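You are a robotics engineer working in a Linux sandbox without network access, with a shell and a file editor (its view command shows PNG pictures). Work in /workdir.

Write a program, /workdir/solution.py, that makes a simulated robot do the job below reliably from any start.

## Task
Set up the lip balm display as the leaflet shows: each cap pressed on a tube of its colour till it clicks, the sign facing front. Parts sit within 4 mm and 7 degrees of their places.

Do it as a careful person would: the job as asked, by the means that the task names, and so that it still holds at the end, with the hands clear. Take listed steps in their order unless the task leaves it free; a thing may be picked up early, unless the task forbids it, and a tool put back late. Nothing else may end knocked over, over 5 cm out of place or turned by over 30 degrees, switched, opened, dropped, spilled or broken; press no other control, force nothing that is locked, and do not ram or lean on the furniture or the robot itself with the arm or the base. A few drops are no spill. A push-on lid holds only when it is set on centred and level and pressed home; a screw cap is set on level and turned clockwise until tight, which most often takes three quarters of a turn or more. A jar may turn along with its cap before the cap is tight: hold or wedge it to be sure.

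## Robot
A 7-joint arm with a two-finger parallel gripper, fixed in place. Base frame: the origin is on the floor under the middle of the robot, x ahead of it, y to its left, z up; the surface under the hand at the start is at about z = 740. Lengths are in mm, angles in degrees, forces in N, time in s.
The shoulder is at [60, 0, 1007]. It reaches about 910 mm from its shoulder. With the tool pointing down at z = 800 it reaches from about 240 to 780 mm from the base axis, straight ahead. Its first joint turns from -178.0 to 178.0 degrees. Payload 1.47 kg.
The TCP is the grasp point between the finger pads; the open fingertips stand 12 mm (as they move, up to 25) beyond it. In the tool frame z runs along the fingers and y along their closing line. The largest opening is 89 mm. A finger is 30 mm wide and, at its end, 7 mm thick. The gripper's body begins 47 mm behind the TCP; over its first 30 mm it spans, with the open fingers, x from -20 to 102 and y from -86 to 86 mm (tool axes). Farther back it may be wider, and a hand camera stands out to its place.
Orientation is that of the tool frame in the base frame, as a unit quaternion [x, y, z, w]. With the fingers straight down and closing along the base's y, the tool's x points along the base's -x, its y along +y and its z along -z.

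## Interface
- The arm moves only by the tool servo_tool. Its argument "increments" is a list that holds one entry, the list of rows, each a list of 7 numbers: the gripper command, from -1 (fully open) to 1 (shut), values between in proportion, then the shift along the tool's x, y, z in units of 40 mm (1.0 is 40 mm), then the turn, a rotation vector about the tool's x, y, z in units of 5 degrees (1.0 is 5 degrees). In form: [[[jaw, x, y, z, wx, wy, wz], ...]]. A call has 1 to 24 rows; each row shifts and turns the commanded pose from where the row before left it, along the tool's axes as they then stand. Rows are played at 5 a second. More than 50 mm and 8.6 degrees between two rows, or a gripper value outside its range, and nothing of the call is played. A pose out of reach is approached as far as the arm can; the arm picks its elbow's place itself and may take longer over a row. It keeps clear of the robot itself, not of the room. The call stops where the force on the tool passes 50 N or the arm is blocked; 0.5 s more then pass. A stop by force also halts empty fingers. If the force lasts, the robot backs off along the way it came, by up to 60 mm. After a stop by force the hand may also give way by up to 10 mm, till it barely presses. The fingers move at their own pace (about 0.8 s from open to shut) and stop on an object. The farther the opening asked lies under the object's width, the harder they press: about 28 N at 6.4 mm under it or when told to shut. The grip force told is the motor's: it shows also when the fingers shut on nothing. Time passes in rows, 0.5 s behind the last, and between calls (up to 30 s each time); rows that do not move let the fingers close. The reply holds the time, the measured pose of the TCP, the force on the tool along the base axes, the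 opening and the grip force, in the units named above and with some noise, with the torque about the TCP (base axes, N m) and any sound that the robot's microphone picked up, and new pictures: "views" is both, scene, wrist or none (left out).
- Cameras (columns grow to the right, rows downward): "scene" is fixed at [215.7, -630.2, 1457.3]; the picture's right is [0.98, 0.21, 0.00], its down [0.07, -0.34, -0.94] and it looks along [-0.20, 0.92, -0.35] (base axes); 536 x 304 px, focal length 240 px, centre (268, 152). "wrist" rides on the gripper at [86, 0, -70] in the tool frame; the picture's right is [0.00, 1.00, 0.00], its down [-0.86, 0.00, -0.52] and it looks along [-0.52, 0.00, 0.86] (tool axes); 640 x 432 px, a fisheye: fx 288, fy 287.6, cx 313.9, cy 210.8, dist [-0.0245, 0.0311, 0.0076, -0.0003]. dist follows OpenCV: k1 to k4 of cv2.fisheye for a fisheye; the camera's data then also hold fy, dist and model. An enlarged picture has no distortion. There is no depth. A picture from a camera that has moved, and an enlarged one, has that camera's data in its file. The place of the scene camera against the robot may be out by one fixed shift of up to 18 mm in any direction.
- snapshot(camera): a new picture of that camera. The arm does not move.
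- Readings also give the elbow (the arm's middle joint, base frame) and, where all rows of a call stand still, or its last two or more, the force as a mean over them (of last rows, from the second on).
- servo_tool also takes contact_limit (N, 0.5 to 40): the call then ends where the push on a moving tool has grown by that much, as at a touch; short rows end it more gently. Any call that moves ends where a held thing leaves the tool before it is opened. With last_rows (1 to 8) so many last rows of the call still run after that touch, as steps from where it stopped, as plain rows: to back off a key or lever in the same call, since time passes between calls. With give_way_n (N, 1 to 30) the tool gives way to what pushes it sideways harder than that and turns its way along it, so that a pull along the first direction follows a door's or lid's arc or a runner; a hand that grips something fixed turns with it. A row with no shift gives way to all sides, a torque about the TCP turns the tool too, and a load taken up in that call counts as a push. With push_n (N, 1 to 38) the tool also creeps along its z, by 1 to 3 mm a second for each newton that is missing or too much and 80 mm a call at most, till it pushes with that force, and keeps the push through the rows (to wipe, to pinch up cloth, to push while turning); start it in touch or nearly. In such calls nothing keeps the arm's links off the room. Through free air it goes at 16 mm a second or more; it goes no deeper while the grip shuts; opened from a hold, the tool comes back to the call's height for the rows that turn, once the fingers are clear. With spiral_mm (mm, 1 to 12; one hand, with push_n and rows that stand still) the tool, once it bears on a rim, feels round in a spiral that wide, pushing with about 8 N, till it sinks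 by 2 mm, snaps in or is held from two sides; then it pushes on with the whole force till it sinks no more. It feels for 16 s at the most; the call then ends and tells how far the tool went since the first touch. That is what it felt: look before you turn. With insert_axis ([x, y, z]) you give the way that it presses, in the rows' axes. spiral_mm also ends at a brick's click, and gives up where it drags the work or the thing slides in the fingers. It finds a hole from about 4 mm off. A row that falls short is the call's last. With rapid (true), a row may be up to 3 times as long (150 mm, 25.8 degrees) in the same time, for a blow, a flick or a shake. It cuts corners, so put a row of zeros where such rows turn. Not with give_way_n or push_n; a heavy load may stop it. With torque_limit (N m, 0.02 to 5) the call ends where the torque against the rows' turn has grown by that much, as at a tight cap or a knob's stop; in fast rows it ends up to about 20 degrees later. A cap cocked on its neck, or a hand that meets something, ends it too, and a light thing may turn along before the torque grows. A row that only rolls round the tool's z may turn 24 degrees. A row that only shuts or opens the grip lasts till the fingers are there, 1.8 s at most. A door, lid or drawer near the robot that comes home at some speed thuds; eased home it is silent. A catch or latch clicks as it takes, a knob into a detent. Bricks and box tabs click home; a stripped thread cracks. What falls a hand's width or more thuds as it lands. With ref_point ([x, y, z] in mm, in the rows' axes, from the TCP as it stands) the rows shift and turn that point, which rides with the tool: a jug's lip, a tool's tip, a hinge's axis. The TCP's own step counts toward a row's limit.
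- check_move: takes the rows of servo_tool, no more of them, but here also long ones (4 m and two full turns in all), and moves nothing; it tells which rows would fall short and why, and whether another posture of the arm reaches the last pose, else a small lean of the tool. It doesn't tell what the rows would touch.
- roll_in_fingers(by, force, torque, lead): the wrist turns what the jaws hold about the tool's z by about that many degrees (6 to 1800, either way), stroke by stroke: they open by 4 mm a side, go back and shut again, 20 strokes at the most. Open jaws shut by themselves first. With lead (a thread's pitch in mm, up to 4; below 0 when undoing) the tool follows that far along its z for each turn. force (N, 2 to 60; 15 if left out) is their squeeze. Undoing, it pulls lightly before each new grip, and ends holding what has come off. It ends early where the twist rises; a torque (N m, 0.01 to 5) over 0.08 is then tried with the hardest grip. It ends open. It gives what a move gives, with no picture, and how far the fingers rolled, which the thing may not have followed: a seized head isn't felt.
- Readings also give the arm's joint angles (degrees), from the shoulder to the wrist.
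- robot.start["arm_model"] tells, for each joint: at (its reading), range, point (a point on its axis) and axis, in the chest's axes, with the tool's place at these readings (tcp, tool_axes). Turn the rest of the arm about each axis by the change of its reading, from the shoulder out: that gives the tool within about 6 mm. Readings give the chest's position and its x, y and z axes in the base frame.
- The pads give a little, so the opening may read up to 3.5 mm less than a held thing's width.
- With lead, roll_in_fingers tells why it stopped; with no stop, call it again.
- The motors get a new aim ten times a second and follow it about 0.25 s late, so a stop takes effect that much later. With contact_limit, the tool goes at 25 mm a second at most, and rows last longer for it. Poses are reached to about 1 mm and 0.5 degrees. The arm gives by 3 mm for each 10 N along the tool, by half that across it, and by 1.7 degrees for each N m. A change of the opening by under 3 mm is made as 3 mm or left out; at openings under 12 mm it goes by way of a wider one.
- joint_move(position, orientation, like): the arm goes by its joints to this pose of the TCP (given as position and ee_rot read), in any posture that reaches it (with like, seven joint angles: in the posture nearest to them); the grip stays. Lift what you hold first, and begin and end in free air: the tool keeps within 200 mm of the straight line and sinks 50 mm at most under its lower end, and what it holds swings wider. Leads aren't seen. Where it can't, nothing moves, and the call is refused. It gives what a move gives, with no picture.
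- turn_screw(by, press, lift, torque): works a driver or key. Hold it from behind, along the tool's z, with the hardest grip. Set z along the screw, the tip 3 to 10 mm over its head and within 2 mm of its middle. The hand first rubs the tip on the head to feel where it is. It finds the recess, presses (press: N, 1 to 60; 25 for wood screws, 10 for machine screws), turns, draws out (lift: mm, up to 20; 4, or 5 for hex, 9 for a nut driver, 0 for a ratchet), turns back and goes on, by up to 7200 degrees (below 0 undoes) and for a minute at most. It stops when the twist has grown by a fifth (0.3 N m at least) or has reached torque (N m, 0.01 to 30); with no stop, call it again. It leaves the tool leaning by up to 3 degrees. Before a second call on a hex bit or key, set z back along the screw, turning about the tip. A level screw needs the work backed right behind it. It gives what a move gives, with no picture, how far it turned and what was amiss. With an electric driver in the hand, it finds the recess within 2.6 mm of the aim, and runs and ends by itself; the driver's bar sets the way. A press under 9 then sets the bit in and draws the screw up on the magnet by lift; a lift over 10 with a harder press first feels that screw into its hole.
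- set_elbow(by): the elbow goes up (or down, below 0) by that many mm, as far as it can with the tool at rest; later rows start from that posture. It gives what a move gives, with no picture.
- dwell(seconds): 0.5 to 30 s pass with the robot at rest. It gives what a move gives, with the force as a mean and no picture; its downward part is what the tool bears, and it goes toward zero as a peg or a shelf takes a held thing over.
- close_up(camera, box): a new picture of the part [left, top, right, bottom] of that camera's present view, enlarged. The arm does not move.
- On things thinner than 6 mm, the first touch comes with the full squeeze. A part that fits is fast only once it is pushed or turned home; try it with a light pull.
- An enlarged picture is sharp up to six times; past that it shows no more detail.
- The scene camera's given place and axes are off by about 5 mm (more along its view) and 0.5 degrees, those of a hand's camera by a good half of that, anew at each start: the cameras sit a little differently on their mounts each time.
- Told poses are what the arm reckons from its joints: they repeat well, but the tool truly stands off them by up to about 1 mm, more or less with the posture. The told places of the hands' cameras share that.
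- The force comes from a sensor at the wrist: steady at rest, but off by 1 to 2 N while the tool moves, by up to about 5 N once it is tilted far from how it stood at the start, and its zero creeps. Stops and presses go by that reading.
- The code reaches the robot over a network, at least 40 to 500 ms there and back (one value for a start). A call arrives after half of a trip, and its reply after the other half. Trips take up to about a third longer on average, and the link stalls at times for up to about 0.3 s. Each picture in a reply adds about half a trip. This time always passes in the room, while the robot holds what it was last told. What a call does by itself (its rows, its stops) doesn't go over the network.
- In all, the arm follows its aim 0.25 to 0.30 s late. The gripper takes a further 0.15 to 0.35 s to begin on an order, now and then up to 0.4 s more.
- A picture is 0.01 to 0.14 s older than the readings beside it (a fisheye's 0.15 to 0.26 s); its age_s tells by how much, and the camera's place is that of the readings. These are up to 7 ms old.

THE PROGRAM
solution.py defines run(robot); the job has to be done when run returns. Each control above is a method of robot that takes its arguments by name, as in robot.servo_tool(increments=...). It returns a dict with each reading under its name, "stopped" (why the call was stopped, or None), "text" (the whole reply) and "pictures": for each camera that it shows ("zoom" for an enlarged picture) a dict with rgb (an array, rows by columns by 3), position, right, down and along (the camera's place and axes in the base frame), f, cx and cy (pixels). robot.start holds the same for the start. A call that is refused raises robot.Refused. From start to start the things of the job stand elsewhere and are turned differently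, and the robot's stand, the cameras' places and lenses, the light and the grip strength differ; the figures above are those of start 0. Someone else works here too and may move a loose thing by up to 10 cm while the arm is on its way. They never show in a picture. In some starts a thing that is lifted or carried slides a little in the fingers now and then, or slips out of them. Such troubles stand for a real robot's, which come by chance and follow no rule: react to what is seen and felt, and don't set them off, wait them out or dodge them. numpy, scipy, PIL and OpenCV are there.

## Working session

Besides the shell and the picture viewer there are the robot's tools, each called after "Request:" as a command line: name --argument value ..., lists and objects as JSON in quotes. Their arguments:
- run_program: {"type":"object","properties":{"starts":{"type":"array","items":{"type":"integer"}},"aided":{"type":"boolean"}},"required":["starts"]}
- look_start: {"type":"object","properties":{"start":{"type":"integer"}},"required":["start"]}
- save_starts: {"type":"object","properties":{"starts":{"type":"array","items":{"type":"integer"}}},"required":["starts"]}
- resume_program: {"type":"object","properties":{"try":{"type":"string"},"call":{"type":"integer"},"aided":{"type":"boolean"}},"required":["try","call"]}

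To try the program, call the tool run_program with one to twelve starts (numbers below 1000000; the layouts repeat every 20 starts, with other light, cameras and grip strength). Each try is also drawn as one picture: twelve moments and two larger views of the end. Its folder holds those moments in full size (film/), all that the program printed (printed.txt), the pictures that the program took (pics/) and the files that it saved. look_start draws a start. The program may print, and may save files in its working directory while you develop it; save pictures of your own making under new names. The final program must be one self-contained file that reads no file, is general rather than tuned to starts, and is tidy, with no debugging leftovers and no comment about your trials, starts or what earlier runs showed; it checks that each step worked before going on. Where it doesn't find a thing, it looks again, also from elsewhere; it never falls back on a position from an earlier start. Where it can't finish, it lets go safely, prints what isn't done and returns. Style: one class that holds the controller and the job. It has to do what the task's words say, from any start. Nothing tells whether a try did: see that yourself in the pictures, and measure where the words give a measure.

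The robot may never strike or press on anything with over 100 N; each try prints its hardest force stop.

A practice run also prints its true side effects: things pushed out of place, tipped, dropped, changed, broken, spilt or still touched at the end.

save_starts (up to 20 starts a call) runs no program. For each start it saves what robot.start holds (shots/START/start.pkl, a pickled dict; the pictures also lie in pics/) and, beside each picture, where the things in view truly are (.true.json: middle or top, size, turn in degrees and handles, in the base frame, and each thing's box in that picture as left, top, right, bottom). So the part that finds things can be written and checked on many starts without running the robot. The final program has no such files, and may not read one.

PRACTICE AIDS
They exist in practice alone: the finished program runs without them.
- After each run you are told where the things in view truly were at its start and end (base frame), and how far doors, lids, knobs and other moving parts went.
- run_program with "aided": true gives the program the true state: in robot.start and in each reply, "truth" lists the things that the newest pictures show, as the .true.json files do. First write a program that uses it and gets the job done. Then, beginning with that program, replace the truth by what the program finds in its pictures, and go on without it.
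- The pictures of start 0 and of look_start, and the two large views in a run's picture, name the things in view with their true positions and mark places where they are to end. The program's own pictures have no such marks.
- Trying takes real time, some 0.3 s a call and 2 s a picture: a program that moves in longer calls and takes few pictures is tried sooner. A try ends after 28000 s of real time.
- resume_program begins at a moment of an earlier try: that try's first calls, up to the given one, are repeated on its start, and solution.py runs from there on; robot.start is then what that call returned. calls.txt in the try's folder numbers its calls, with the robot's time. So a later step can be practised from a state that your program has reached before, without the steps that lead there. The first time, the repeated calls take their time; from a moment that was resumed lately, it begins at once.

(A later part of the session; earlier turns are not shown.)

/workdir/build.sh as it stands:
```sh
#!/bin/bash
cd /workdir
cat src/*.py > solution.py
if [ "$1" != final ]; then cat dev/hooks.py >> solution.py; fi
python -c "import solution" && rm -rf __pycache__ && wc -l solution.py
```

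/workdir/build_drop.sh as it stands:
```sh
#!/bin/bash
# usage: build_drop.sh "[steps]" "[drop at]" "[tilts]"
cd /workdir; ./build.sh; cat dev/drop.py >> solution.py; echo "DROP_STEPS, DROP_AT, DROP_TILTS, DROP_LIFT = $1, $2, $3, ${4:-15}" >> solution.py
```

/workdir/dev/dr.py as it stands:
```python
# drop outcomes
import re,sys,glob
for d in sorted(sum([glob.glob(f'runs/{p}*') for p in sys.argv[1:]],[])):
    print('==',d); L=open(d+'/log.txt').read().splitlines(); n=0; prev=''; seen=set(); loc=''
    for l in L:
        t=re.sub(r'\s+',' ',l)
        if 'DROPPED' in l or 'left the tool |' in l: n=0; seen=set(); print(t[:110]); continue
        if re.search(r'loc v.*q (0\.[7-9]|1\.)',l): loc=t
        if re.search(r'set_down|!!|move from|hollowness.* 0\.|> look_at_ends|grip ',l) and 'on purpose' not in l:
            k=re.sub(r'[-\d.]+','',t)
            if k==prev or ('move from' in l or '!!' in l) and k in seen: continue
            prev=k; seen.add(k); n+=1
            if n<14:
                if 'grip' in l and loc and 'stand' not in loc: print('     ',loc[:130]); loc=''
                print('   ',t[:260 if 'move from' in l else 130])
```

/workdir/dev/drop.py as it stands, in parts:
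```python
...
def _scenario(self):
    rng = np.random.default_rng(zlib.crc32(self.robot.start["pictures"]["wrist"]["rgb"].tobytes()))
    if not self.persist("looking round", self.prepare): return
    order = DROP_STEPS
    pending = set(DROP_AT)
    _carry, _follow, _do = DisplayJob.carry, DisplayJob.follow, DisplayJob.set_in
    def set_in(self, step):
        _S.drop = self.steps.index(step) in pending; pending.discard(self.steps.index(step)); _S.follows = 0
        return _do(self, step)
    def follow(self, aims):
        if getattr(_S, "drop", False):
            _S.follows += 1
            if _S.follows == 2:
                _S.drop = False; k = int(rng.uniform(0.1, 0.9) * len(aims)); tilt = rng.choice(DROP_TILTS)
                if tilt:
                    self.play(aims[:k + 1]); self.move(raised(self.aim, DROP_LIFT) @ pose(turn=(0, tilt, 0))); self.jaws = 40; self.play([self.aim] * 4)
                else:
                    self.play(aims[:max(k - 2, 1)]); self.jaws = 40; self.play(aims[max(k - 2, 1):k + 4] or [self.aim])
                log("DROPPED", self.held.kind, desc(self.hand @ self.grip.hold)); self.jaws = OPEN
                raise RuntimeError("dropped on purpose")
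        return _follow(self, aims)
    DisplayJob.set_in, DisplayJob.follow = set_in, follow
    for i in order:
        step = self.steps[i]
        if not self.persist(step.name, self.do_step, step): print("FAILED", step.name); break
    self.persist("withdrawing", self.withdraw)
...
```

View /workdir/dev/out.png

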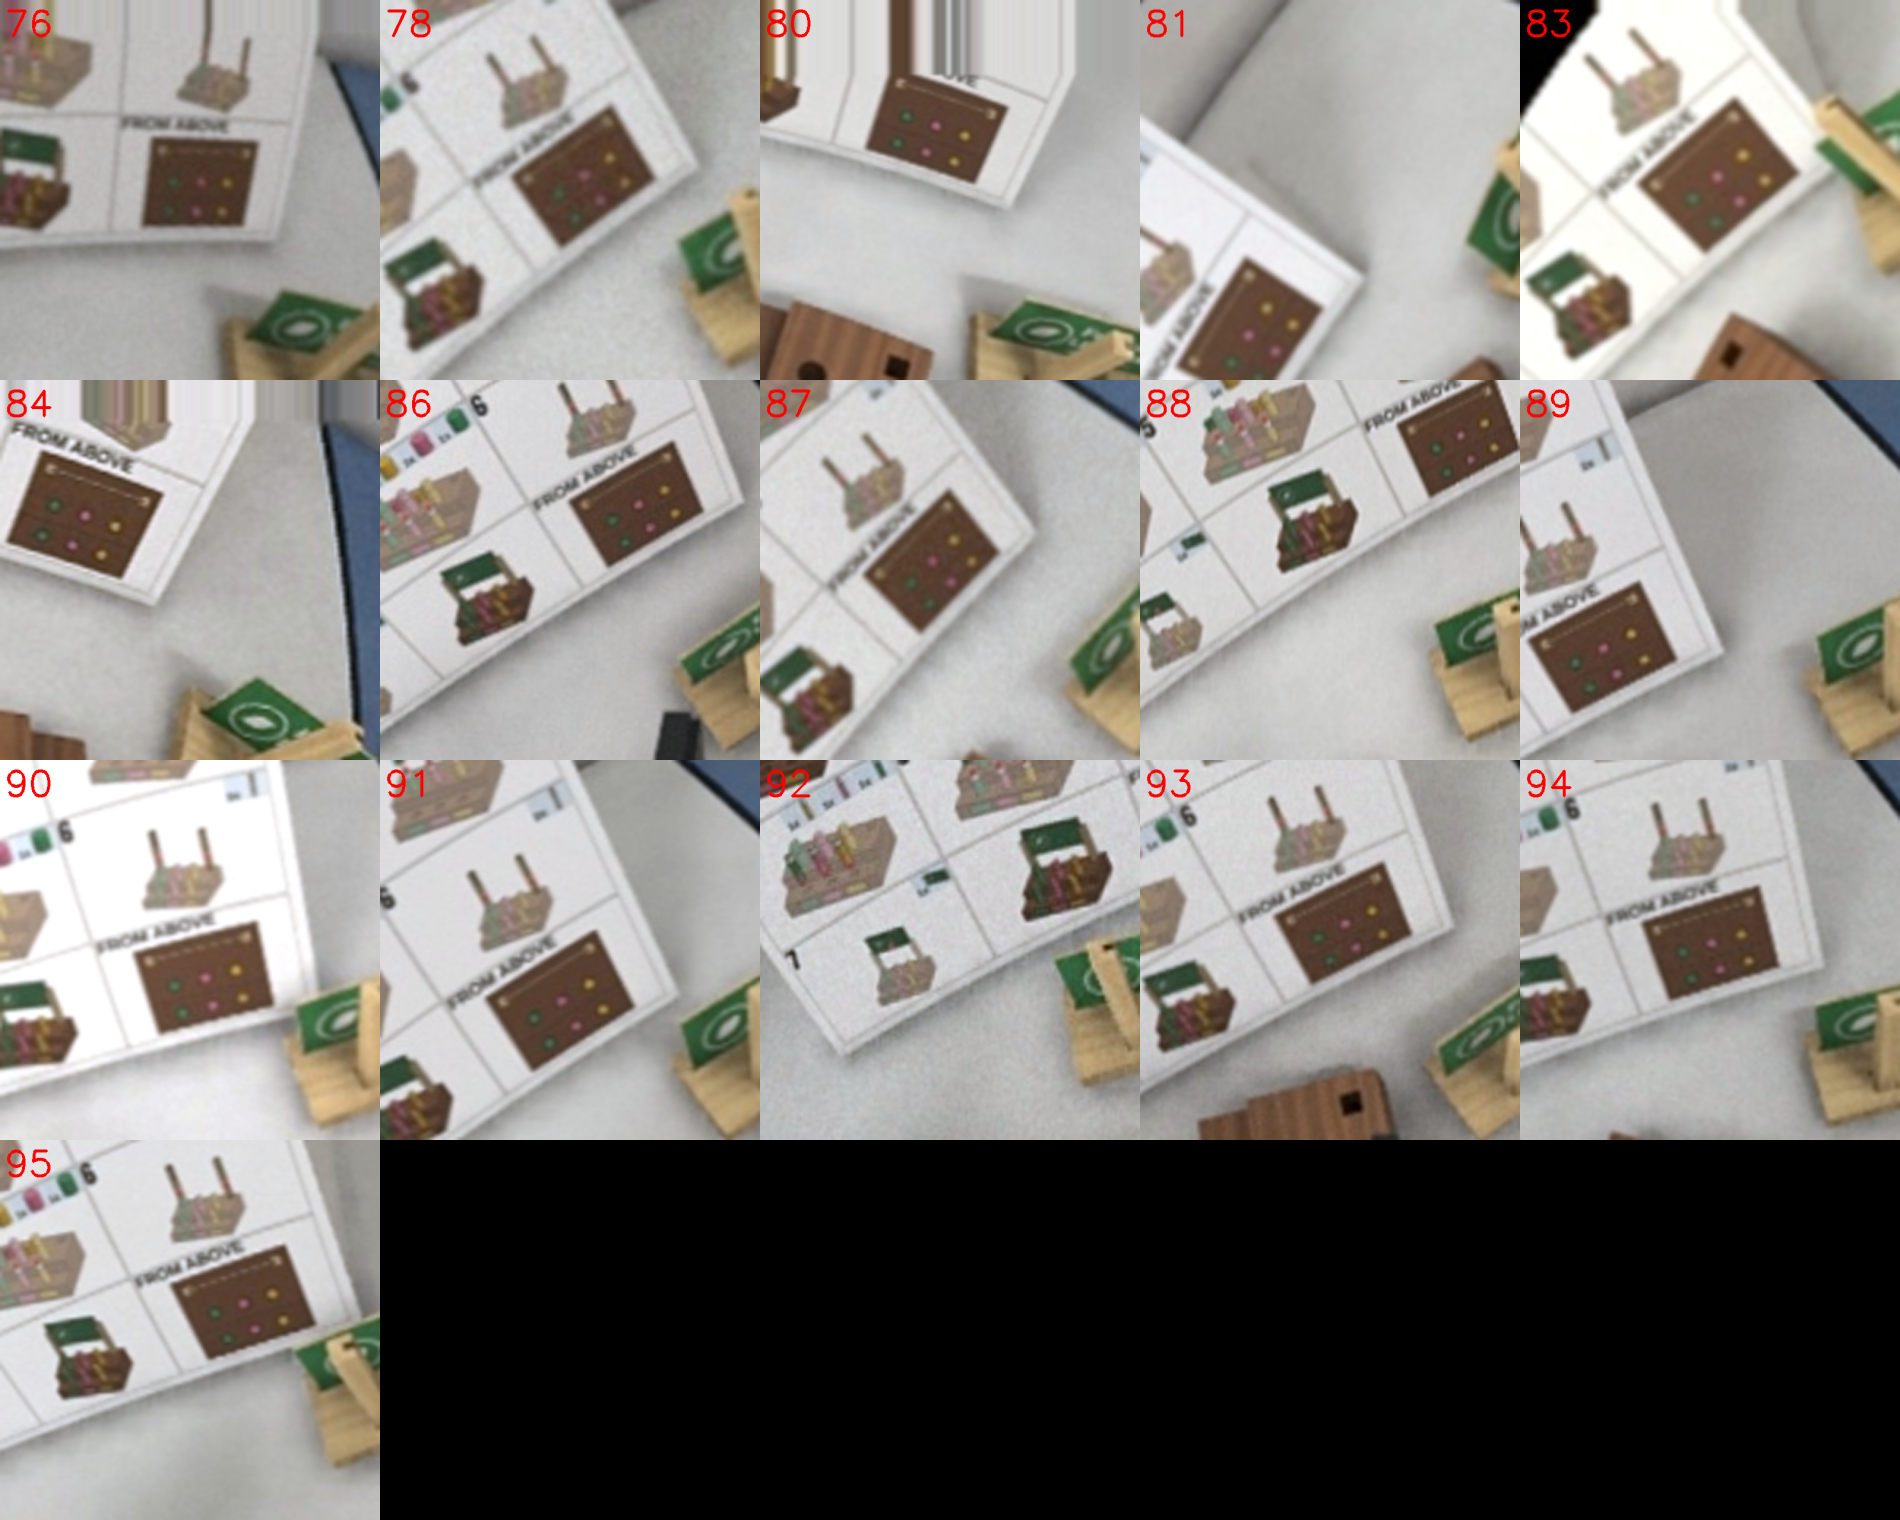

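```bash
cd /workdir && sed -i 's/    pending = set(DROP_AT)/    pending = set(rng.choice(14, DROP_AT, replace=False).tolist() if isinstance(DROP_AT, int) else DROP_AT)/' dev/drop.py && ./build_drop.sh "list(range(15))" 3 "[0]" && rm -rf runs/01* runs/020* runs/025* runs/026* runs/027*
```

```text
1627 solution.py
```

Request:
run_program --starts '[96,97,98,99,100,101]' --aided true

```text
start 96: the program ran to its end; ended at 2074 s after 999 calls; force stops 0; side effects: none; picture: runs/040_start96/film.png
truly, at the start (base frame, mm): display stand middle [465.0, 179.0, 766.0], turned -43.0 degrees; mint lip balm middle [401.0, 429.0, 776.0], turned -128.0 degrees; rose lip balm middle [337.0, 453.0, 776.0], turned -103.0 degrees; honey lip balm middle [429.0, 491.0, 776.0], turned -78.0 degrees; mint lip balm middle [354.0, 410.0, 776.0], turned -53.0 degrees; rose lip balm middle [447.0, 448.0, 776.0], turned -28.0 degrees; honey lip balm middle [383.0, 472.0, 776.0], turned -3.0 degrees; sign post middle [711.0, 211.0, 806.0], turned -51.0 degrees; sign post middle [749.0, 165.0, 806.0], turned -141.0 degrees; display sign middle [758.0, 211.0, 781.0], turned -51.0 degrees; balm cap middle [574.0, 13.0, 757.0], turned 29.0 degrees; balm cap middle [647.0, 11.0, 757.0], turned 16.0 degrees; balm cap middle [641.0, 97.0, 757.0], turned 135.0 degrees; balm cap middle [605.0, 62.0, 757.0], turned 135.0 degrees; balm cap middle [603.0, -6.0, 757.0], turned 135.0 degrees; cap board middle [622.0, 46.0, 746.0], turned -45.0 degrees
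truly, at the end (base frame, mm): display stand middle [465.0, 179.0, 766.0], turned -43.0 degrees; mint lip balm middle [402.0, 178.0, 781.0], turned -137.0 degrees; rose lip balm middle [467.0, 181.0, 803.0], turned 126.0 degrees; honey lip balm middle [467.0, 116.0, 781.0], turned -76.0 degrees; mint lip balm middle [434.0, 212.0, 803.0], turned -128.0 degrees; rose lip balm middle [434.0, 147.0, 781.0], turned -62.0 degrees; honey lip balm middle [499.0, 150.0, 803.0], turned -115.0 degrees; sign post middle [449.0, 263.0, 825.0], turned -43.0 degrees; sign post middle [550.0, 168.0, 825.0], turned -133.0 degrees; display sign middle [498.0, 218.0, 880.0], turned -43.0 degrees; balm cap middle [434.0, 212.0, 830.0], turned 87.0 degrees; balm cap middle [434.0, 147.0, 808.0], turned 171.0 degrees; balm cap middle [467.0, 116.0, 808.0], turned -65.0 degrees; balm cap middle [402.0, 178.0, 808.0], turned 171.0 degrees; balm cap middle [467.0, 181.0, 830.0], turned 97.0 degrees; balm cap middle [499.0, 150.0, 830.0], turned 110.0 degrees
rose tube of the back row: dropped on purpose
mint cap of the back row: dropped on purpose
honey tube of the front row: dropped on purpose
right post: a move fell short (stopped in row 7: the held thing left the tool; the commanded pose is now the measured one)
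right post: the post is not where it was

start 97: the program ran to its end; ended at 919 s after 580 calls; force stops 0; side effects: none; picture: runs/040_start97/film.png
truly, at the start (base frame, mm): display stand middle [438.0, -84.0, 766.0], turned 108.0 degrees; mint lip balm middle [543.0, 101.0, 776.0], turned -159.0 degrees; rose lip balm middle [501.0, 155.0, 776.0], turned -134.0 degrees; honey lip balm middle [599.0, 139.0, 776.0], turned -109.0 degrees; mint lip balm middle [493.0, 109.0, 776.0], turned -84.0 degrees; rose lip balm middle [592.0, 93.0, 776.0], turned -59.0 degrees; honey lip balm middle [550.0, 147.0, 776.0], turned -34.0 degrees; sign post middle [542.0, -280.0, 806.0], turned -98.0 degrees; sign post middle [533.0, -340.0, 806.0], turned 172.0 degrees; display sign middle [574.0, -315.0, 781.0], turned -98.0 degrees; balm cap middle [313.0, -246.0, 757.0], turned 59.0 degrees; balm cap middle [407.0, -302.0, 757.0], turned 95.0 degrees; balm cap middle [358.0, -307.0, 757.0], turned 95.0 degrees; balm cap middle [395.0, -243.0, 757.0], turned 49.0 degrees; balm cap middle [353.0, -261.0, 757.0], turned 95.0 degrees; balm cap middle [308.0, -312.0, 757.0], turned 95.0 degrees
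truly, at the end (base frame, mm): display stand middle [438.0, -84.0, 766.0], turned 108.0 degrees; mint lip balm middle [495.0, -113.0, 781.0], turned -148.0 degrees; rose lip balm middle [436.0, -85.0, 803.0], turned 150.0 degrees; honey lip balm middle [468.0, -27.0, 781.0], turned -105.0 degrees; mint lip balm middle [450.0, -127.0, 803.0], turned -176.0 degrees; rose lip balm middle [481.0, -70.0, 781.0], turned 22.0 degrees; honey lip balm middle [423.0, -42.0, 803.0], turned -153.0 degrees; sign post middle [411.0, -164.0, 824.0], turned 108.0 degrees; sign post middle [370.0, -34.0, 824.0], turned -72.0 degrees; display sign middle [391.0, -99.0, 875.0], turned 108.0 degrees; balm cap middle [450.0, -127.0, 830.0], turned 175.0 degrees; balm cap middle [481.0, -70.0, 808.0], turned 152.0 degrees; balm cap middle [468.0, -27.0, 808.0], turned 154.0 degrees; balm cap middle [495.0, -113.0, 808.0], turned 145.0 degrees; balm cap middle [436.0, -85.0, 830.0], turned 65.0 degrees; balm cap middle [423.0, -42.0, 830.0], turned 86.0 degrees
rose cap of the back row: dropped on purpose
rose tube of the front row: dropped on purpose
rose tube of the front row: the fingers met something on the way to the tube
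honey tube of the front row: dropped on purpose

start 98: the program ran to its end; ended at 1426 s after 781 calls; force stops 0; side effects: none; picture: runs/040_start98/film.png
truly, at the start (base frame, mm): display stand middle [477.0, 216.0, 766.0], turned 75.0 degrees; mint lip balm middle [452.0, 450.0, 776.0], turned -111.0 degrees; rose lip balm middle [384.0, 454.0, 776.0], turned -86.0 degrees; honey lip balm middle [462.0, 517.0, 776.0], turned -61.0 degrees; mint lip balm middle [413.0, 419.0, 776.0], turned -36.0 degrees; rose lip balm middle [491.0, 482.0, 776.0], turned -11.0 degrees; honey lip balm middle [423.0, 486.0, 776.0], turned 14.0 degrees; sign post middle [714.0, 221.0, 806.0], turned -44.0 degrees; sign post middle [757.0, 179.0, 806.0], turned -134.0 degrees; display sign middle [761.0, 226.0, 781.0], turned -44.0 degrees; balm cap middle [589.0, 79.0, 757.0], turned 127.0 degrees; balm cap middle [696.0, 103.0, 757.0], turned 127.0 degrees; balm cap middle [656.0, 73.0, 757.0], turned 127.0 degrees; balm cap middle [669.0, 139.0, 757.0], turned 127.0 degrees; balm cap middle [629.0, 109.0, 757.0], turned 127.0 degrees; balm cap middle [626.0, 30.0, 757.0], turned -121.0 degrees
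truly, at the end (base frame, mm): display stand middle [477.0, 216.0, 766.0], turned 75.0 degrees; mint lip balm middle [452.0, 450.0, 776.0], turned -111.0 degrees; rose lip balm middle [475.0, 217.0, 803.0], turned -101.0 degrees; honey lip balm middle [462.0, 517.0, 776.0], turned -61.0 degrees; rose lip balm middle [491.0, 482.0, 776.0], turned -11.0 degrees; honey lip balm middle [486.0, 261.0, 803.0], turned -47.0 degrees; sign post middle [714.0, 221.0, 806.0], turned -44.0 degrees; sign post middle [757.0, 179.0, 806.0], turned -134.0 degrees; display sign middle [761.0, 226.0, 781.0], turned -44.0 degrees; balm cap middle [696.0, 103.0, 757.0], turned 127.0 degrees; balm cap middle [507.0, 27.0, 765.0], turned 139.0 degrees; balm cap middle [669.0, 140.0, 757.0], turned 127.0 degrees; balm cap middle [506.0, 25.0, 749.0], turned 20.0 degrees; cap board middle [643.0, 91.0, 746.0], turned -53.0 degrees; gift soap middle [771.0, -57.0, 776.0], turned -46.0 degrees; sign holder middle [746.0, 211.0, 749.0], turned -44.0 degrees
honey cap of the back row: dropped on purpose
honey cap of the back row: the cap is not where it was
honey cap of the back row: the cap is not in the fingers
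honey cap of the back row: the cap is not in the fingers
honey cap of the back row: the cap is not where it was
honey cap of the back row: the cap is not where it was
honey cap of the back row: the cap is not where it was
honey cap of the back row: the cap is not where it was
FAILED honey cap of the back row

start 99: the program ran to its end; ended at 2818 s after 1241 calls; force stops 0; side effects: none; picture: runs/040_start99/film.png
truly, at the start (base frame, mm): display stand middle [273.0, 434.0, 766.0], turned -87.0 degrees; mint lip balm middle [132.0, 520.0, 776.0], turned -76.0 degrees; rose lip balm middle [74.0, 485.0, 776.0], turned -51.0 degrees; honey lip balm middle [101.0, 581.0, 776.0], turned -26.0 degrees; mint lip balm middle [119.0, 472.0, 776.0], turned -1.0 degrees; rose lip balm middle [146.0, 568.0, 776.0], turned 24.0 degrees; honey lip balm middle [88.0, 533.0, 776.0], turned 49.0 degrees; sign post middle [421.0, 564.0, 806.0], turned 7.0 degrees; sign post middle [481.0, 571.0, 806.0], turned -83.0 degrees; display sign middle [447.0, 604.0, 781.0], turned 7.0 degrees; balm cap middle [418.0, 323.0, 757.0], turned -102.0 degrees; balm cap middle [468.0, 440.0, 757.0], turned -174.0 degrees; balm cap middle [473.0, 390.0, 757.0], turned -174.0 degrees; balm cap middle [422.0, 436.0, 757.0], turned -174.0 degrees; balm cap middle [427.0, 386.0, 757.0], turned -174.0 degrees; balm cap middle [478.0, 341.0, 757.0], turned -174.0 degrees
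truly, at the end (base frame, mm): display stand middle [273.0, 434.0, 766.0], turned -87.0 degrees; mint lip balm middle [225.0, 476.0, 781.0], turned -151.0 degrees; rose lip balm middle [275.0, 434.0, 803.0], turned -66.0 degrees; honey lip balm middle [277.0, 389.0, 803.0], turned -85.0 degrees; mint lip balm middle [272.0, 479.0, 803.0], turned -58.0 degrees; rose lip balm middle [228.0, 431.0, 781.0], turned -49.0 degrees; honey lip balm middle [231.0, 386.0, 781.0], turned -161.0 degrees; sign post middle [319.0, 505.0, 824.0], turned -87.0 degrees; sign post middle [326.0, 369.0, 824.0], turned 93.0 degrees; display sign middle [323.0, 437.0, 875.0], turned -87.0 degrees; balm cap middle [272.0, 479.0, 830.0], turned 70.0 degrees; balm cap middle [228.0, 431.0, 808.0], turned 151.0 degrees; balm cap middle [231.0, 386.0, 808.0], turned 151.0 degrees; balm cap middle [225.0, 476.0, 808.0], turned 149.0 degrees; balm cap middle [275.0, 434.0, 830.0], turned -133.0 degrees; balm cap middle [277.0, 389.0, 830.0], turned -81.0 degrees
honey tube of the back row: dropped on purpose
honey tube of the back row: a move fell short (out of reach)
honey tube of the back row: a move fell short (out of reach)
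honey tube of the back row: the stand is not where it was
mint cap of the back row: dropped on purpose
mint cap of the back row: the cap is not where it was
honey cap of the back row: dropped on purpose

start 100: the program ran to its end; ended at 976 s after 550 calls; force stops 0; side effects: none; picture: runs/040_start100/film.png
truly, at the start (base frame, mm): display stand middle [365.0, 326.0, 766.0], turned -143.0 degrees; mint lip balm middle [205.0, 370.0, 776.0], turned -90.0 degrees; rose lip balm middle [140.0, 349.0, 776.0], turned -65.0 degrees; honey lip balm middle [190.0, 436.0, 776.0], turned -40.0 degrees; mint lip balm middle [180.0, 326.0, 776.0], turned -15.0 degrees; rose lip balm middle [230.0, 413.0, 776.0], turned 10.0 degrees; honey lip balm middle [165.0, 392.0, 776.0], turned 35.0 degrees; sign post middle [543.0, 265.0, 806.0], turned -42.0 degrees; sign post middle [588.0, 225.0, 806.0], turned -132.0 degrees; display sign middle [590.0, 272.0, 781.0], turned -42.0 degrees; balm cap middle [385.0, 122.0, 757.0], turned 131.0 degrees; balm cap middle [490.0, 154.0, 757.0], turned 131.0 degrees; balm cap middle [452.0, 121.0, 757.0], turned 131.0 degrees; balm cap middle [460.0, 188.0, 757.0], turned 131.0 degrees; balm cap middle [420.0, 170.0, 757.0], turned -45.0 degrees; balm cap middle [400.0, 91.0, 757.0], turned 29.0 degrees
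truly, at the end (base frame, mm): display stand middle [365.0, 326.0, 766.0], turned -143.0 degrees; mint lip balm middle [374.0, 389.0, 781.0], turned -38.0 degrees; rose lip balm middle [366.0, 325.0, 803.0], turned -89.0 degrees; honey lip balm middle [302.0, 335.0, 781.0], turned -174.0 degrees; mint lip balm middle [402.0, 352.0, 803.0], turned -113.0 degrees; rose lip balm middle [338.0, 362.0, 781.0], turned -69.0 degrees; honey lip balm middle [330.0, 298.0, 803.0], turned -61.0 degrees; sign post middle [449.0, 327.0, 824.0], turned -143.0 degrees; sign post middle [340.0, 245.0, 825.0], turned 37.0 degrees; display sign middle [395.0, 287.0, 875.0], turned -143.0 degrees; balm cap middle [402.0, 352.0, 830.0], turned -141.0 degrees; balm cap middle [338.0, 362.0, 808.0], turned -147.0 degrees; balm cap middle [302.0, 335.0, 808.0], turned -113.0 degrees; balm cap middle [374.0, 389.0, 808.0], turned -92.0 degrees; balm cap middle [366.0, 325.0, 830.0], turned 57.0 degrees; balm cap middle [330.0, 298.0, 830.0], turned 28.0 degrees
honey tube of the back row: dropped on purpose
mint cap of the back row: dropped on purpose
rose tube of the front row: dropped on purpose

start 101: the program ran to its end; ended at 1499 s after 808 calls; force stops 0; side effects: none; picture: runs/040_start101/film.png
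truly, at the start (base frame, mm): display stand middle [489.0, -182.0, 766.0], turned 66.0 degrees; mint lip balm middle [523.0, 14.0, 776.0], turned -173.0 degrees; rose lip balm middle [495.0, 76.0, 776.0], turned -148.0 degrees; honey lip balm middle [587.0, 37.0, 776.0], turned -123.0 degrees; mint lip balm middle [477.0, 33.0, 776.0], turned -98.0 degrees; rose lip balm middle [570.0, -6.0, 776.0], turned -73.0 degrees; honey lip balm middle [541.0, 56.0, 776.0], turned -48.0 degrees; sign post middle [514.0, -381.0, 806.0], turned -76.0 degrees; sign post middle [528.0, -440.0, 806.0], turned -166.0 degrees; display sign middle [556.0, -402.0, 781.0], turned -76.0 degrees; balm cap middle [323.0, -354.0, 757.0], turned 81.0 degrees; balm cap middle [430.0, -410.0, 757.0], turned 62.0 degrees; balm cap middle [366.0, -407.0, 757.0], turned 81.0 degrees; balm cap middle [422.0, -370.0, 757.0], turned 81.0 degrees; balm cap middle [373.0, -362.0, 757.0], turned 81.0 degrees; balm cap middle [316.0, -400.0, 757.0], turned 81.0 degrees
truly, at the end (base frame, mm): display stand middle [490.0, -182.0, 766.0], turned 66.0 degrees; mint lip balm middle [513.0, -241.0, 781.0], turned 161.0 degrees; rose lip balm middle [488.0, -181.0, 803.0], turned -127.0 degrees; honey lip balm middle [549.0, -159.0, 781.0], turned -147.0 degrees; mint lip balm middle [470.0, -222.0, 803.0], turned 163.0 degrees; rose lip balm middle [531.0, -200.0, 781.0], turned -138.0 degrees; honey lip balm middle [506.0, -139.0, 803.0], turned -89.0 degrees; sign post middle [514.0, -381.0, 806.0], turned -76.0 degrees; sign post middle [528.0, -440.0, 806.0], turned -166.0 degrees; display sign middle [556.0, -402.0, 781.0], turned -76.0 degrees; balm cap middle [470.0, -222.0, 830.0], turned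 -58.0 degrees; balm cap middle [531.0, -200.0, 808.0], turned 110.0 degrees; balm cap middle [506.0, -139.0, 830.0], turned 168.0 degrees; balm cap middle [513.0, -241.0, 808.0], turned 135.0 degrees; balm cap middle [488.0, -181.0, 830.0], turned 103.0 degrees; balm cap middle [419.0, -259.0, 749.0], turned 144.0 degrees
mint cap of the back row: dropped on purpose
honey cap of the back row: dropped on purpose
honey cap of the back row: the cap needs another grip
honey cap of the back row: the cap needs another grip
rose tube of the front row: dropped on purpose
honey cap of the front row: the cap needs another grip
honey cap of the front row: the cap needs another grip
honey cap of the front row: the cap needs another grip
honey cap of the front row: the cap needs another grip
honey cap of the front row: the cap needs another grip
honey cap of the front row: the cap needs another grip
honey cap of the front row: the cap needs another grip
honey cap of the front row: the cap needs another grip
FAILED honey cap of the front row
```

```bash
cd /workdir && ls runs | tail -7; python dev/dr.py 040_start98 040_start101 | cut -c1-200
```

```text
039_start95
040_start100
040_start101
040_start96
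040_start97
040_start98
040_start99
== runs/040_start101
[ 203.7] DROPPED cap [ 387.2 -297.9 799. ] yaw 21.7 lean 0.1
    [ 267.4] > look_at_ends cap call 158
    [ 270.0] hollowness v77 0 0.66
      [ 277.7] loc v78 cap mint [ 356. -282. 748.] yaw 67.8 lean 90.0 q 1.00 err [-0.6 -1.6 0. ] tilt 90 yaw 158.0
    [ 277.7] grip [ 364. -262. 770.] roll -109 pitch 10*-1 open 25.100000000000005 cost 0.0 strain 5.2
    [ 292.7] set_down 130 strain 3.4 [378.6 -19.5 742.2] yaw -63.9 lean 16.0 roll 63 pitch 64*1
      [ 284.3] loc v80 cap mint [ 355.8 -281.3 748. ] yaw -111.7 lean 90.0 q 1.00 err [-0.8 -1. 0. ] tilt 90 yaw 158.0
    [ 318.4] grip [380. -22. 770.] roll 0 pitch 0*0 open 25.1 cost 0.0 strain 0.0
[ 436.9] DROPPED cap [ 452.6 -212.8 854.8] yaw 81.3 lean 0.3
      [ 479.2] loc v113 post [ 527.2 -440.2 744. ] yaw -165.2 lean 0.0 q 0.88 err [-0.8 -0.2 0.5] tilt 0 yaw -166.0
    [ 479.2] grip [ 414. -268. 770.] roll 70 pitch 0*0 open 25.1 cost 4.938271604938272 strain 10.5
    [ 487.3] hollowness v114 1 0.12
      [ 487.3] loc v114 cap honey [ 418.2 -259.5 740. ] yaw -2.4 lean 0.0 q 1.00 err [-0.8 -0.5 -0. ] tilt 0 yaw 144.0
    [ 487.3] grip [ 415. -270. 770.] roll 70 pitch 0*0 open 25.1 cost 9.33641975308642 strain 7.8
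    [ 491.1] hollowness v115 1 0.55
      [ 491.1] loc v115 cap honey [ 417.8 -259.6 740. ] yaw -2.4 lean 0.0 q 1.00 err [-1.2 -0.6 0. ] tilt 0 yaw 144.0
    [ 491.1] !! the cap needs another grip
      [ 525.0] loc v131 cap honey [ 416.4 -259.9 740. ] yaw -1.1 lean 0.0 q 0.92 err [-2.6 -0.9 -0. ] tilt 0 yaw 144.0
    [ 525.0] grip [ 409. -275. 772.] roll -98 pitch 24*1 open 25.1 cost 4.938271604938272 strain 8.9
    [ 535.9] hollowness v133 1 0.37
[ 680.2] DROPPED tube [551.1 -97.5 803.3] yaw -30.9 lean 0.1
      [ 742.6] loc v194 tube rose [562. -29.4 747.6] yaw -117.1 lean 90.0 q 0.76 err [-0.2 -0.3 -0.3] tilt 90 yaw -27.0
    [ 762.9] grip none
    [ 762.9] grip [536. -76. 768.] roll -72 pitch 0*0 open 25.0 cost 1 strain 1.2
      [ 771.3] loc v201 tube rose [562. -30.3 747.7] yaw -117.0 lean 90.0 q 0.79 err [-0.1 -1.1 -0.3] tilt 90 yaw -27.0
    [ 771.3] grip none
    [ 771.3] grip [539. -76. 768.] roll -72 pitch 0*0 open 25.0 cost 1 strain 0.9
    [ 785.5] set_down 60 strain 0.3 [ 326.8 -300.3 747.6] yaw 65.8 lean 90.0 roll 73 pitch 0*1
      [ 776.1] loc v202 tube rose [562.1 -30.7 747.7] yaw -117.1 lean 90.0 q 0.79 err [-0.1 -1.5 -0.3] tilt 90 yaw -27.0
    [ 823.4] grip none
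    [ 823.4] grip [ 329. -296. 768.] roll 66 pitch 0*0 open 25.0 cost 1 strain 0.3
      [ 828.7] loc v205 tube rose [ 328.9 -302.4 747.7] yaw 66.0 lean 90.0 q 0.80 err [-0.4 -0.9 -0.3] tilt 90 yaw 156.0
    [ 828.7] grip none
    [ 828.7] grip [ 331. -298. 768.] roll 66 pitch 0*0 open 25.0 cost 1 strain 0.3
    [ 844.7] set_down 60 strain 0.2 [332.3 -10.3 747.6] yaw 114.0 lean 90.0 roll 65 pitch 0*1
      [ 835.7] loc v206 tube rose [ 328.7 -302.6 747.7] yaw 66.1 lean 90.0 q 0.74 err [-0.7 -1.1 -0.3] tilt 90 yaw 156.0
    [ 877.0] grip [310. 39. 768.] roll 75 pitch 62*1 open 25.0 cost 0.0 strain 3.4
    [ 897.6] set_down 123 strain 1.4 [ 339.6 -271.7 740. ] yaw 135.8 lean 0.0 roll 0 pitch 28*-1
      [ 888.8] loc v210 tube rose [332. -9.8 747.7] yaw 114.1 lean 90.0 q 0.98 err [-0.8 -1.2 -0.3] tilt 90 yaw -156.0
    [ 925.8] grip [ 340. -272. 800.] roll -0 pitch 0*0 open 25.0 cost 0.0 strain 0.0
== runs/040_start98
    [ 254.8] hollowness v71 1 0.16
[ 265.6] DROPPED cap [540.4 174.8 817. ] yaw -48.8 lean 0.1
    [ 351.3] > look_at_ends cap call 230
    [ 360.7] hollowness v106 1 0.2
      [ 360.7] loc v106 cap honey [648.6 78.2 756.1] yaw 148.5 lean 90.0 q 1.00 err [-0.1 0.9 0.1] tilt 90 yaw -122.0
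    [ 360.7] grip [652. 76. 778.] roll 39 pitch 10*-1 open 25.1 cost 0.0 strain 10.4
    [ 379.9] set_down 123 strain 3.6 [507.4 25.2 742.2] yaw 83.5 lean 16.0 roll -82 pitch 64*1
      [ 372.6] loc v108 cap honey [633.5 87.4 756. ] yaw -31.7 lean 90.0 q 1.00 err [0.1 0.7 0. ] tilt 90 yaw -122.0
    [ 402.5] grip [508. 28. 770.] roll -5 pitch 0*0 open 25.1 cost 0.0 strain 0.0
    [ 409.6] !! the cap is not where it was
      [ 474.1] loc v155 cap honey [760.9 189.6 766.1] yaw -100.4 lean 90.0 q 0.86 err [93.7 58.4 9.1] tilt 0 yaw 127.0
    [ 474.1] grip [508. 25. 771.] roll 33 pitch 0*0 open 25.1 cost 0.0 strain 0.1
    [ 483.4] hollowness v157 1 0.0
    [ 488.6] !! the cap is not in the fingers
      [ 673.8] loc v216 cap honey [455.8 553. 748. ] yaw 176.2 lean 90.0 q 0.94 err [-10.2 335.5 -82. ] tilt 0 yaw 177.0
    [ 684.5] grip [507. 24. 771.] roll 33 pitch 0*0 open 25.1 cost 0.0 strain 0.1
    [ 693.2] hollowness v226 1 0.0
    [ 879.0] > look_at_ends cap call 504
    [ 981.0] hollowness v352 0 0.04
```

```bash
cd /workdir && awk '/do_step right post/{p=1} p' runs/040_start96/log.txt | grep -vE "^\S*\s*\S*\s+loc v[0-9]+ (stand|rack|block|board) " | grep -E "> (do_step|pick|stand_up|look_at_ends|set_in|inspect|press_home|take_stock)|hollow|set_down|hold v|!!|grip |post .* q (0\.[6-9]|1\.)|sign .* q (0\.[6-9]|1)" | sed -E 's/ +/ /g' | cut -c1-150 | uniq | tail -60
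```

```text
[1552.3] loc v356 post [660.3 152.6 746.8] yaw 43.4 lean 75.5 q 0.95 err [-1.2 -0.2 0.4] tilt 77 yaw -141.0
[1552.3] > stand_up post call 755
[1585.2] > look_at_ends post call 761
[1592.9] loc v362 post [661.4 151. 746.7] yaw 34.0 lean 76.2 q 0.98 err [ 0.1 -1.3 -0.4] tilt 77 yaw -141.0
[1592.9] loc v362 post [661.4 151.1 746.7] yaw 39.3 lean 76.3 q 0.98 err [ 0.1 -1.2 -0.5] tilt 77 yaw -141.0
[1592.9] hollowness v362 0 0.1
[1600.0] loc v363 post [660.3 151.2 747.3] yaw 38.7 lean 76.8 q 0.84 err [-0.9 -1.2 -0.5] tilt 77 yaw -141.0
[1600.0] hollowness v363 1 0.1
[1600.0] > pick post call 766
[1600.0] grip [683. 151. 778.] roll 14 pitch 40*1 open 25.0 cost 1 strain 7.2
[1603.3] loc v364 post [780.4 149.2 782. ] yaw 0.4 lean 106.0 q 0.78 err [-1.7 -2.4 2.7] tilt 77 yaw -141.0
[1603.3] loc v364 post [782.1 150.3 776. ] yaw 38.7 lean 103.0 q 0.91 err [-0.8 -1.3 -0.1] tilt 77 yaw -141.0
[1603.3] grip [684. 151. 779.] roll 14 pitch 40*1 open 25.0 cost 1 strain 7.2
[1607.4] loc v365 post [779.9 150.3 782.1] yaw 30.6 lean 106.9 q 0.84 err [-1.9 -1.1 2. ] tilt 77 yaw -141.0
[1607.4] loc v365 post [782.4 150.5 776.1] yaw 38.8 lean 103.0 q 0.91 err [-0.5 -1.1 0. ] tilt 77 yaw -141.0
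[1618.0] set_down 105 strain 3.2 [225.2 390.2 740. ] yaw -103.3 lean 0.0 roll -19 pitch 63*-1
[1645.7] > pick post call 783
[1645.7] grip [225. 390. 861.] roll -10 pitch 0*0 open 25.0 cost 0.0 strain 0.0
[1649.7] !! the post is not where it was
[1655.9] > do_step right post call 790
[1665.3] > inspect right post call 793
[1665.3] > take_stock call 794
[1690.8] loc v383 post [210.4 467.1 740. ] yaw 132.1 lean 0.0 q 0.61 err [-21.6 70.1 55.5] tilt 90 yaw -146.0
[1690.8] loc v383 post [219.4 455.3 740. ] yaw 123.8 lean 0.0 q 0.63 err [-12.6 58.3 55.5] tilt 90 yaw -146.0
[1690.8] loc v380 sign [757.2 209.9 746. ] yaw -51.2 lean 4.9 q 0.94 err [-0.4 -0.3 -0.1] tilt 9 yaw -51.0
[1690.8] loc v383 post [222.7 415.7 746.4] yaw -110.7 lean 70.0 q 0.61 err [ 23.2 -30.2 20.9] tilt 90 yaw -146.0
[1732.1] loc v388 post [272.7 348.6 815.8] yaw -65.5 lean 125.1 q 0.64 err [ 8.7 -8.5 32.9] tilt 90 yaw -146.0
[1732.1] loc v389 post [252.1 460.2 746.7] yaw 126.7 lean 70.5 q 0.60 err [-23.5 102.9 20.5] tilt 90 yaw -146.0
[1757.5] loc v393 post [196.8 448.4 747. ] yaw -45.8 lean 90.0 q 0.89 err [-0.2 -0.4 0. ] tilt 90 yaw -146.0
[1757.5] > stand_up post call 827
[1779.6] > look_at_ends post call 831
[1786.9] loc v398 post [197.1 448.4 747. ] yaw 126.8 lean 90.0 q 0.95 err [-0.1 -0.6 -0. ] tilt 90 yaw -146.0
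[1786.9] hollowness v398 0 0.11
[1794.2] loc v399 post [196.3 449.3 747. ] yaw 146.0 lean 90.0 q 0.75 err [-0.7 0.5 0. ] tilt 90 yaw -146.0
[1794.2] loc v399 post [196.1 450. 745.7] yaw -54.5 lean 83.8 q 0.69 err [-1.2 1.5 5.5] tilt 90 yaw -146.0
[1794.2] hollowness v399 1 0.09
[1794.2] > pick post call 837
[1794.2] grip [207. 433. 772.] roll -53 pitch 25*-1 open 25.0 cost 0.0 strain 1.4
[1807.2] loc v400 post [265.4 344.7 747. ] yaw 119.7 lean 90.0 q 0.66 err [-1.2 -0.3 0. ] tilt 90 yaw -146.0
[1807.2] grip [207. 433. 772.] roll -52 pitch 25*-1 open 25.0 cost 0.0 strain 1.4
[1815.6] loc v401 post [267.1 344.4 747. ] yaw -42.1 lean 90.0 q 0.80 err [ 0.3 -0.7 0. ] tilt 90 yaw -146.0
[1823.9] set_down 121 strain 3.5 [295. 389.9 740. ] yaw -1.1 lean 0.0 roll 63 pitch 65*1
[1849.7] > pick post call 854
[1849.7] grip [295. 390. 861.] roll 60 pitch 0*0 open 25.0 cost 0.0 strain 0.2
[1859.1] loc v402 post [295.6 388.9 740. ] yaw -91.9 lean 0.0 q 0.72 err [-0.4 -0.1 0.5] tilt 180 yaw 89.0
[1859.1] grip [296. 389. 861.] roll -119 pitch 0*0 open 25.0 cost 0.0 strain 0.8
[1867.6] loc v403 post [296.3 389.1 740. ] yaw -2.9 lean 0.0 q 0.81 err [0.3 0.1 0.5] tilt 180 yaw 89.0
[1874.9] > set_in right post call 867
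[1884.1] hold v404 post [547.3 169.4 811.5] yaw 136.5 lean 0.4 q 0.79 err [-0.7 -0.2 0. ] tilt 180 yaw -134.0
[1894.5] > inspect right post call 875
[1894.5] loc v405 post [548.8 168.9 762. ] yaw 136.6 lean 0.3 q 0.80 err [-0.4 0.2 0.5] tilt 180 yaw -133.0
[1894.5] > do_step sign call 876
[1894.5] > pick sign call 876
[1899.8] loc v406 sign [768.1 217.8 746. ] yaw -51.2 lean 5.0 q 0.88 err [ 5.6 3.9 -0.1] tilt 9 yaw -51.0
[1906.2] loc v407 sign [767.9 218.7 746. ] yaw -51.2 lean 5.0 q 0.89 err [ 5.5 4.8 -0.1] tilt 9 yaw -51.0
[1914.1] > set_in sign call 886
[1920.9] hold v408 sign [483.5 199.8 906.4] yaw -43.2 lean 0.3 q 0.76 err [ 0.5 -0.3 0.4] tilt 0 yaw -43.0
[2002.8] hold v409 sign [486.1 198.8 898.7] yaw -43.2 lean 0.2 q 0.77 err [-1. -0.1 -7.3] tilt 0 yaw -43.0
[2071.7] > inspect sign call 996
[2071.7] loc v410 sign [498.1 217.2 840. ] yaw -43.3 lean 0.2 q 0.64 err [ 0.1 -0.9 -5. ] tilt 0 yaw -43.0
```

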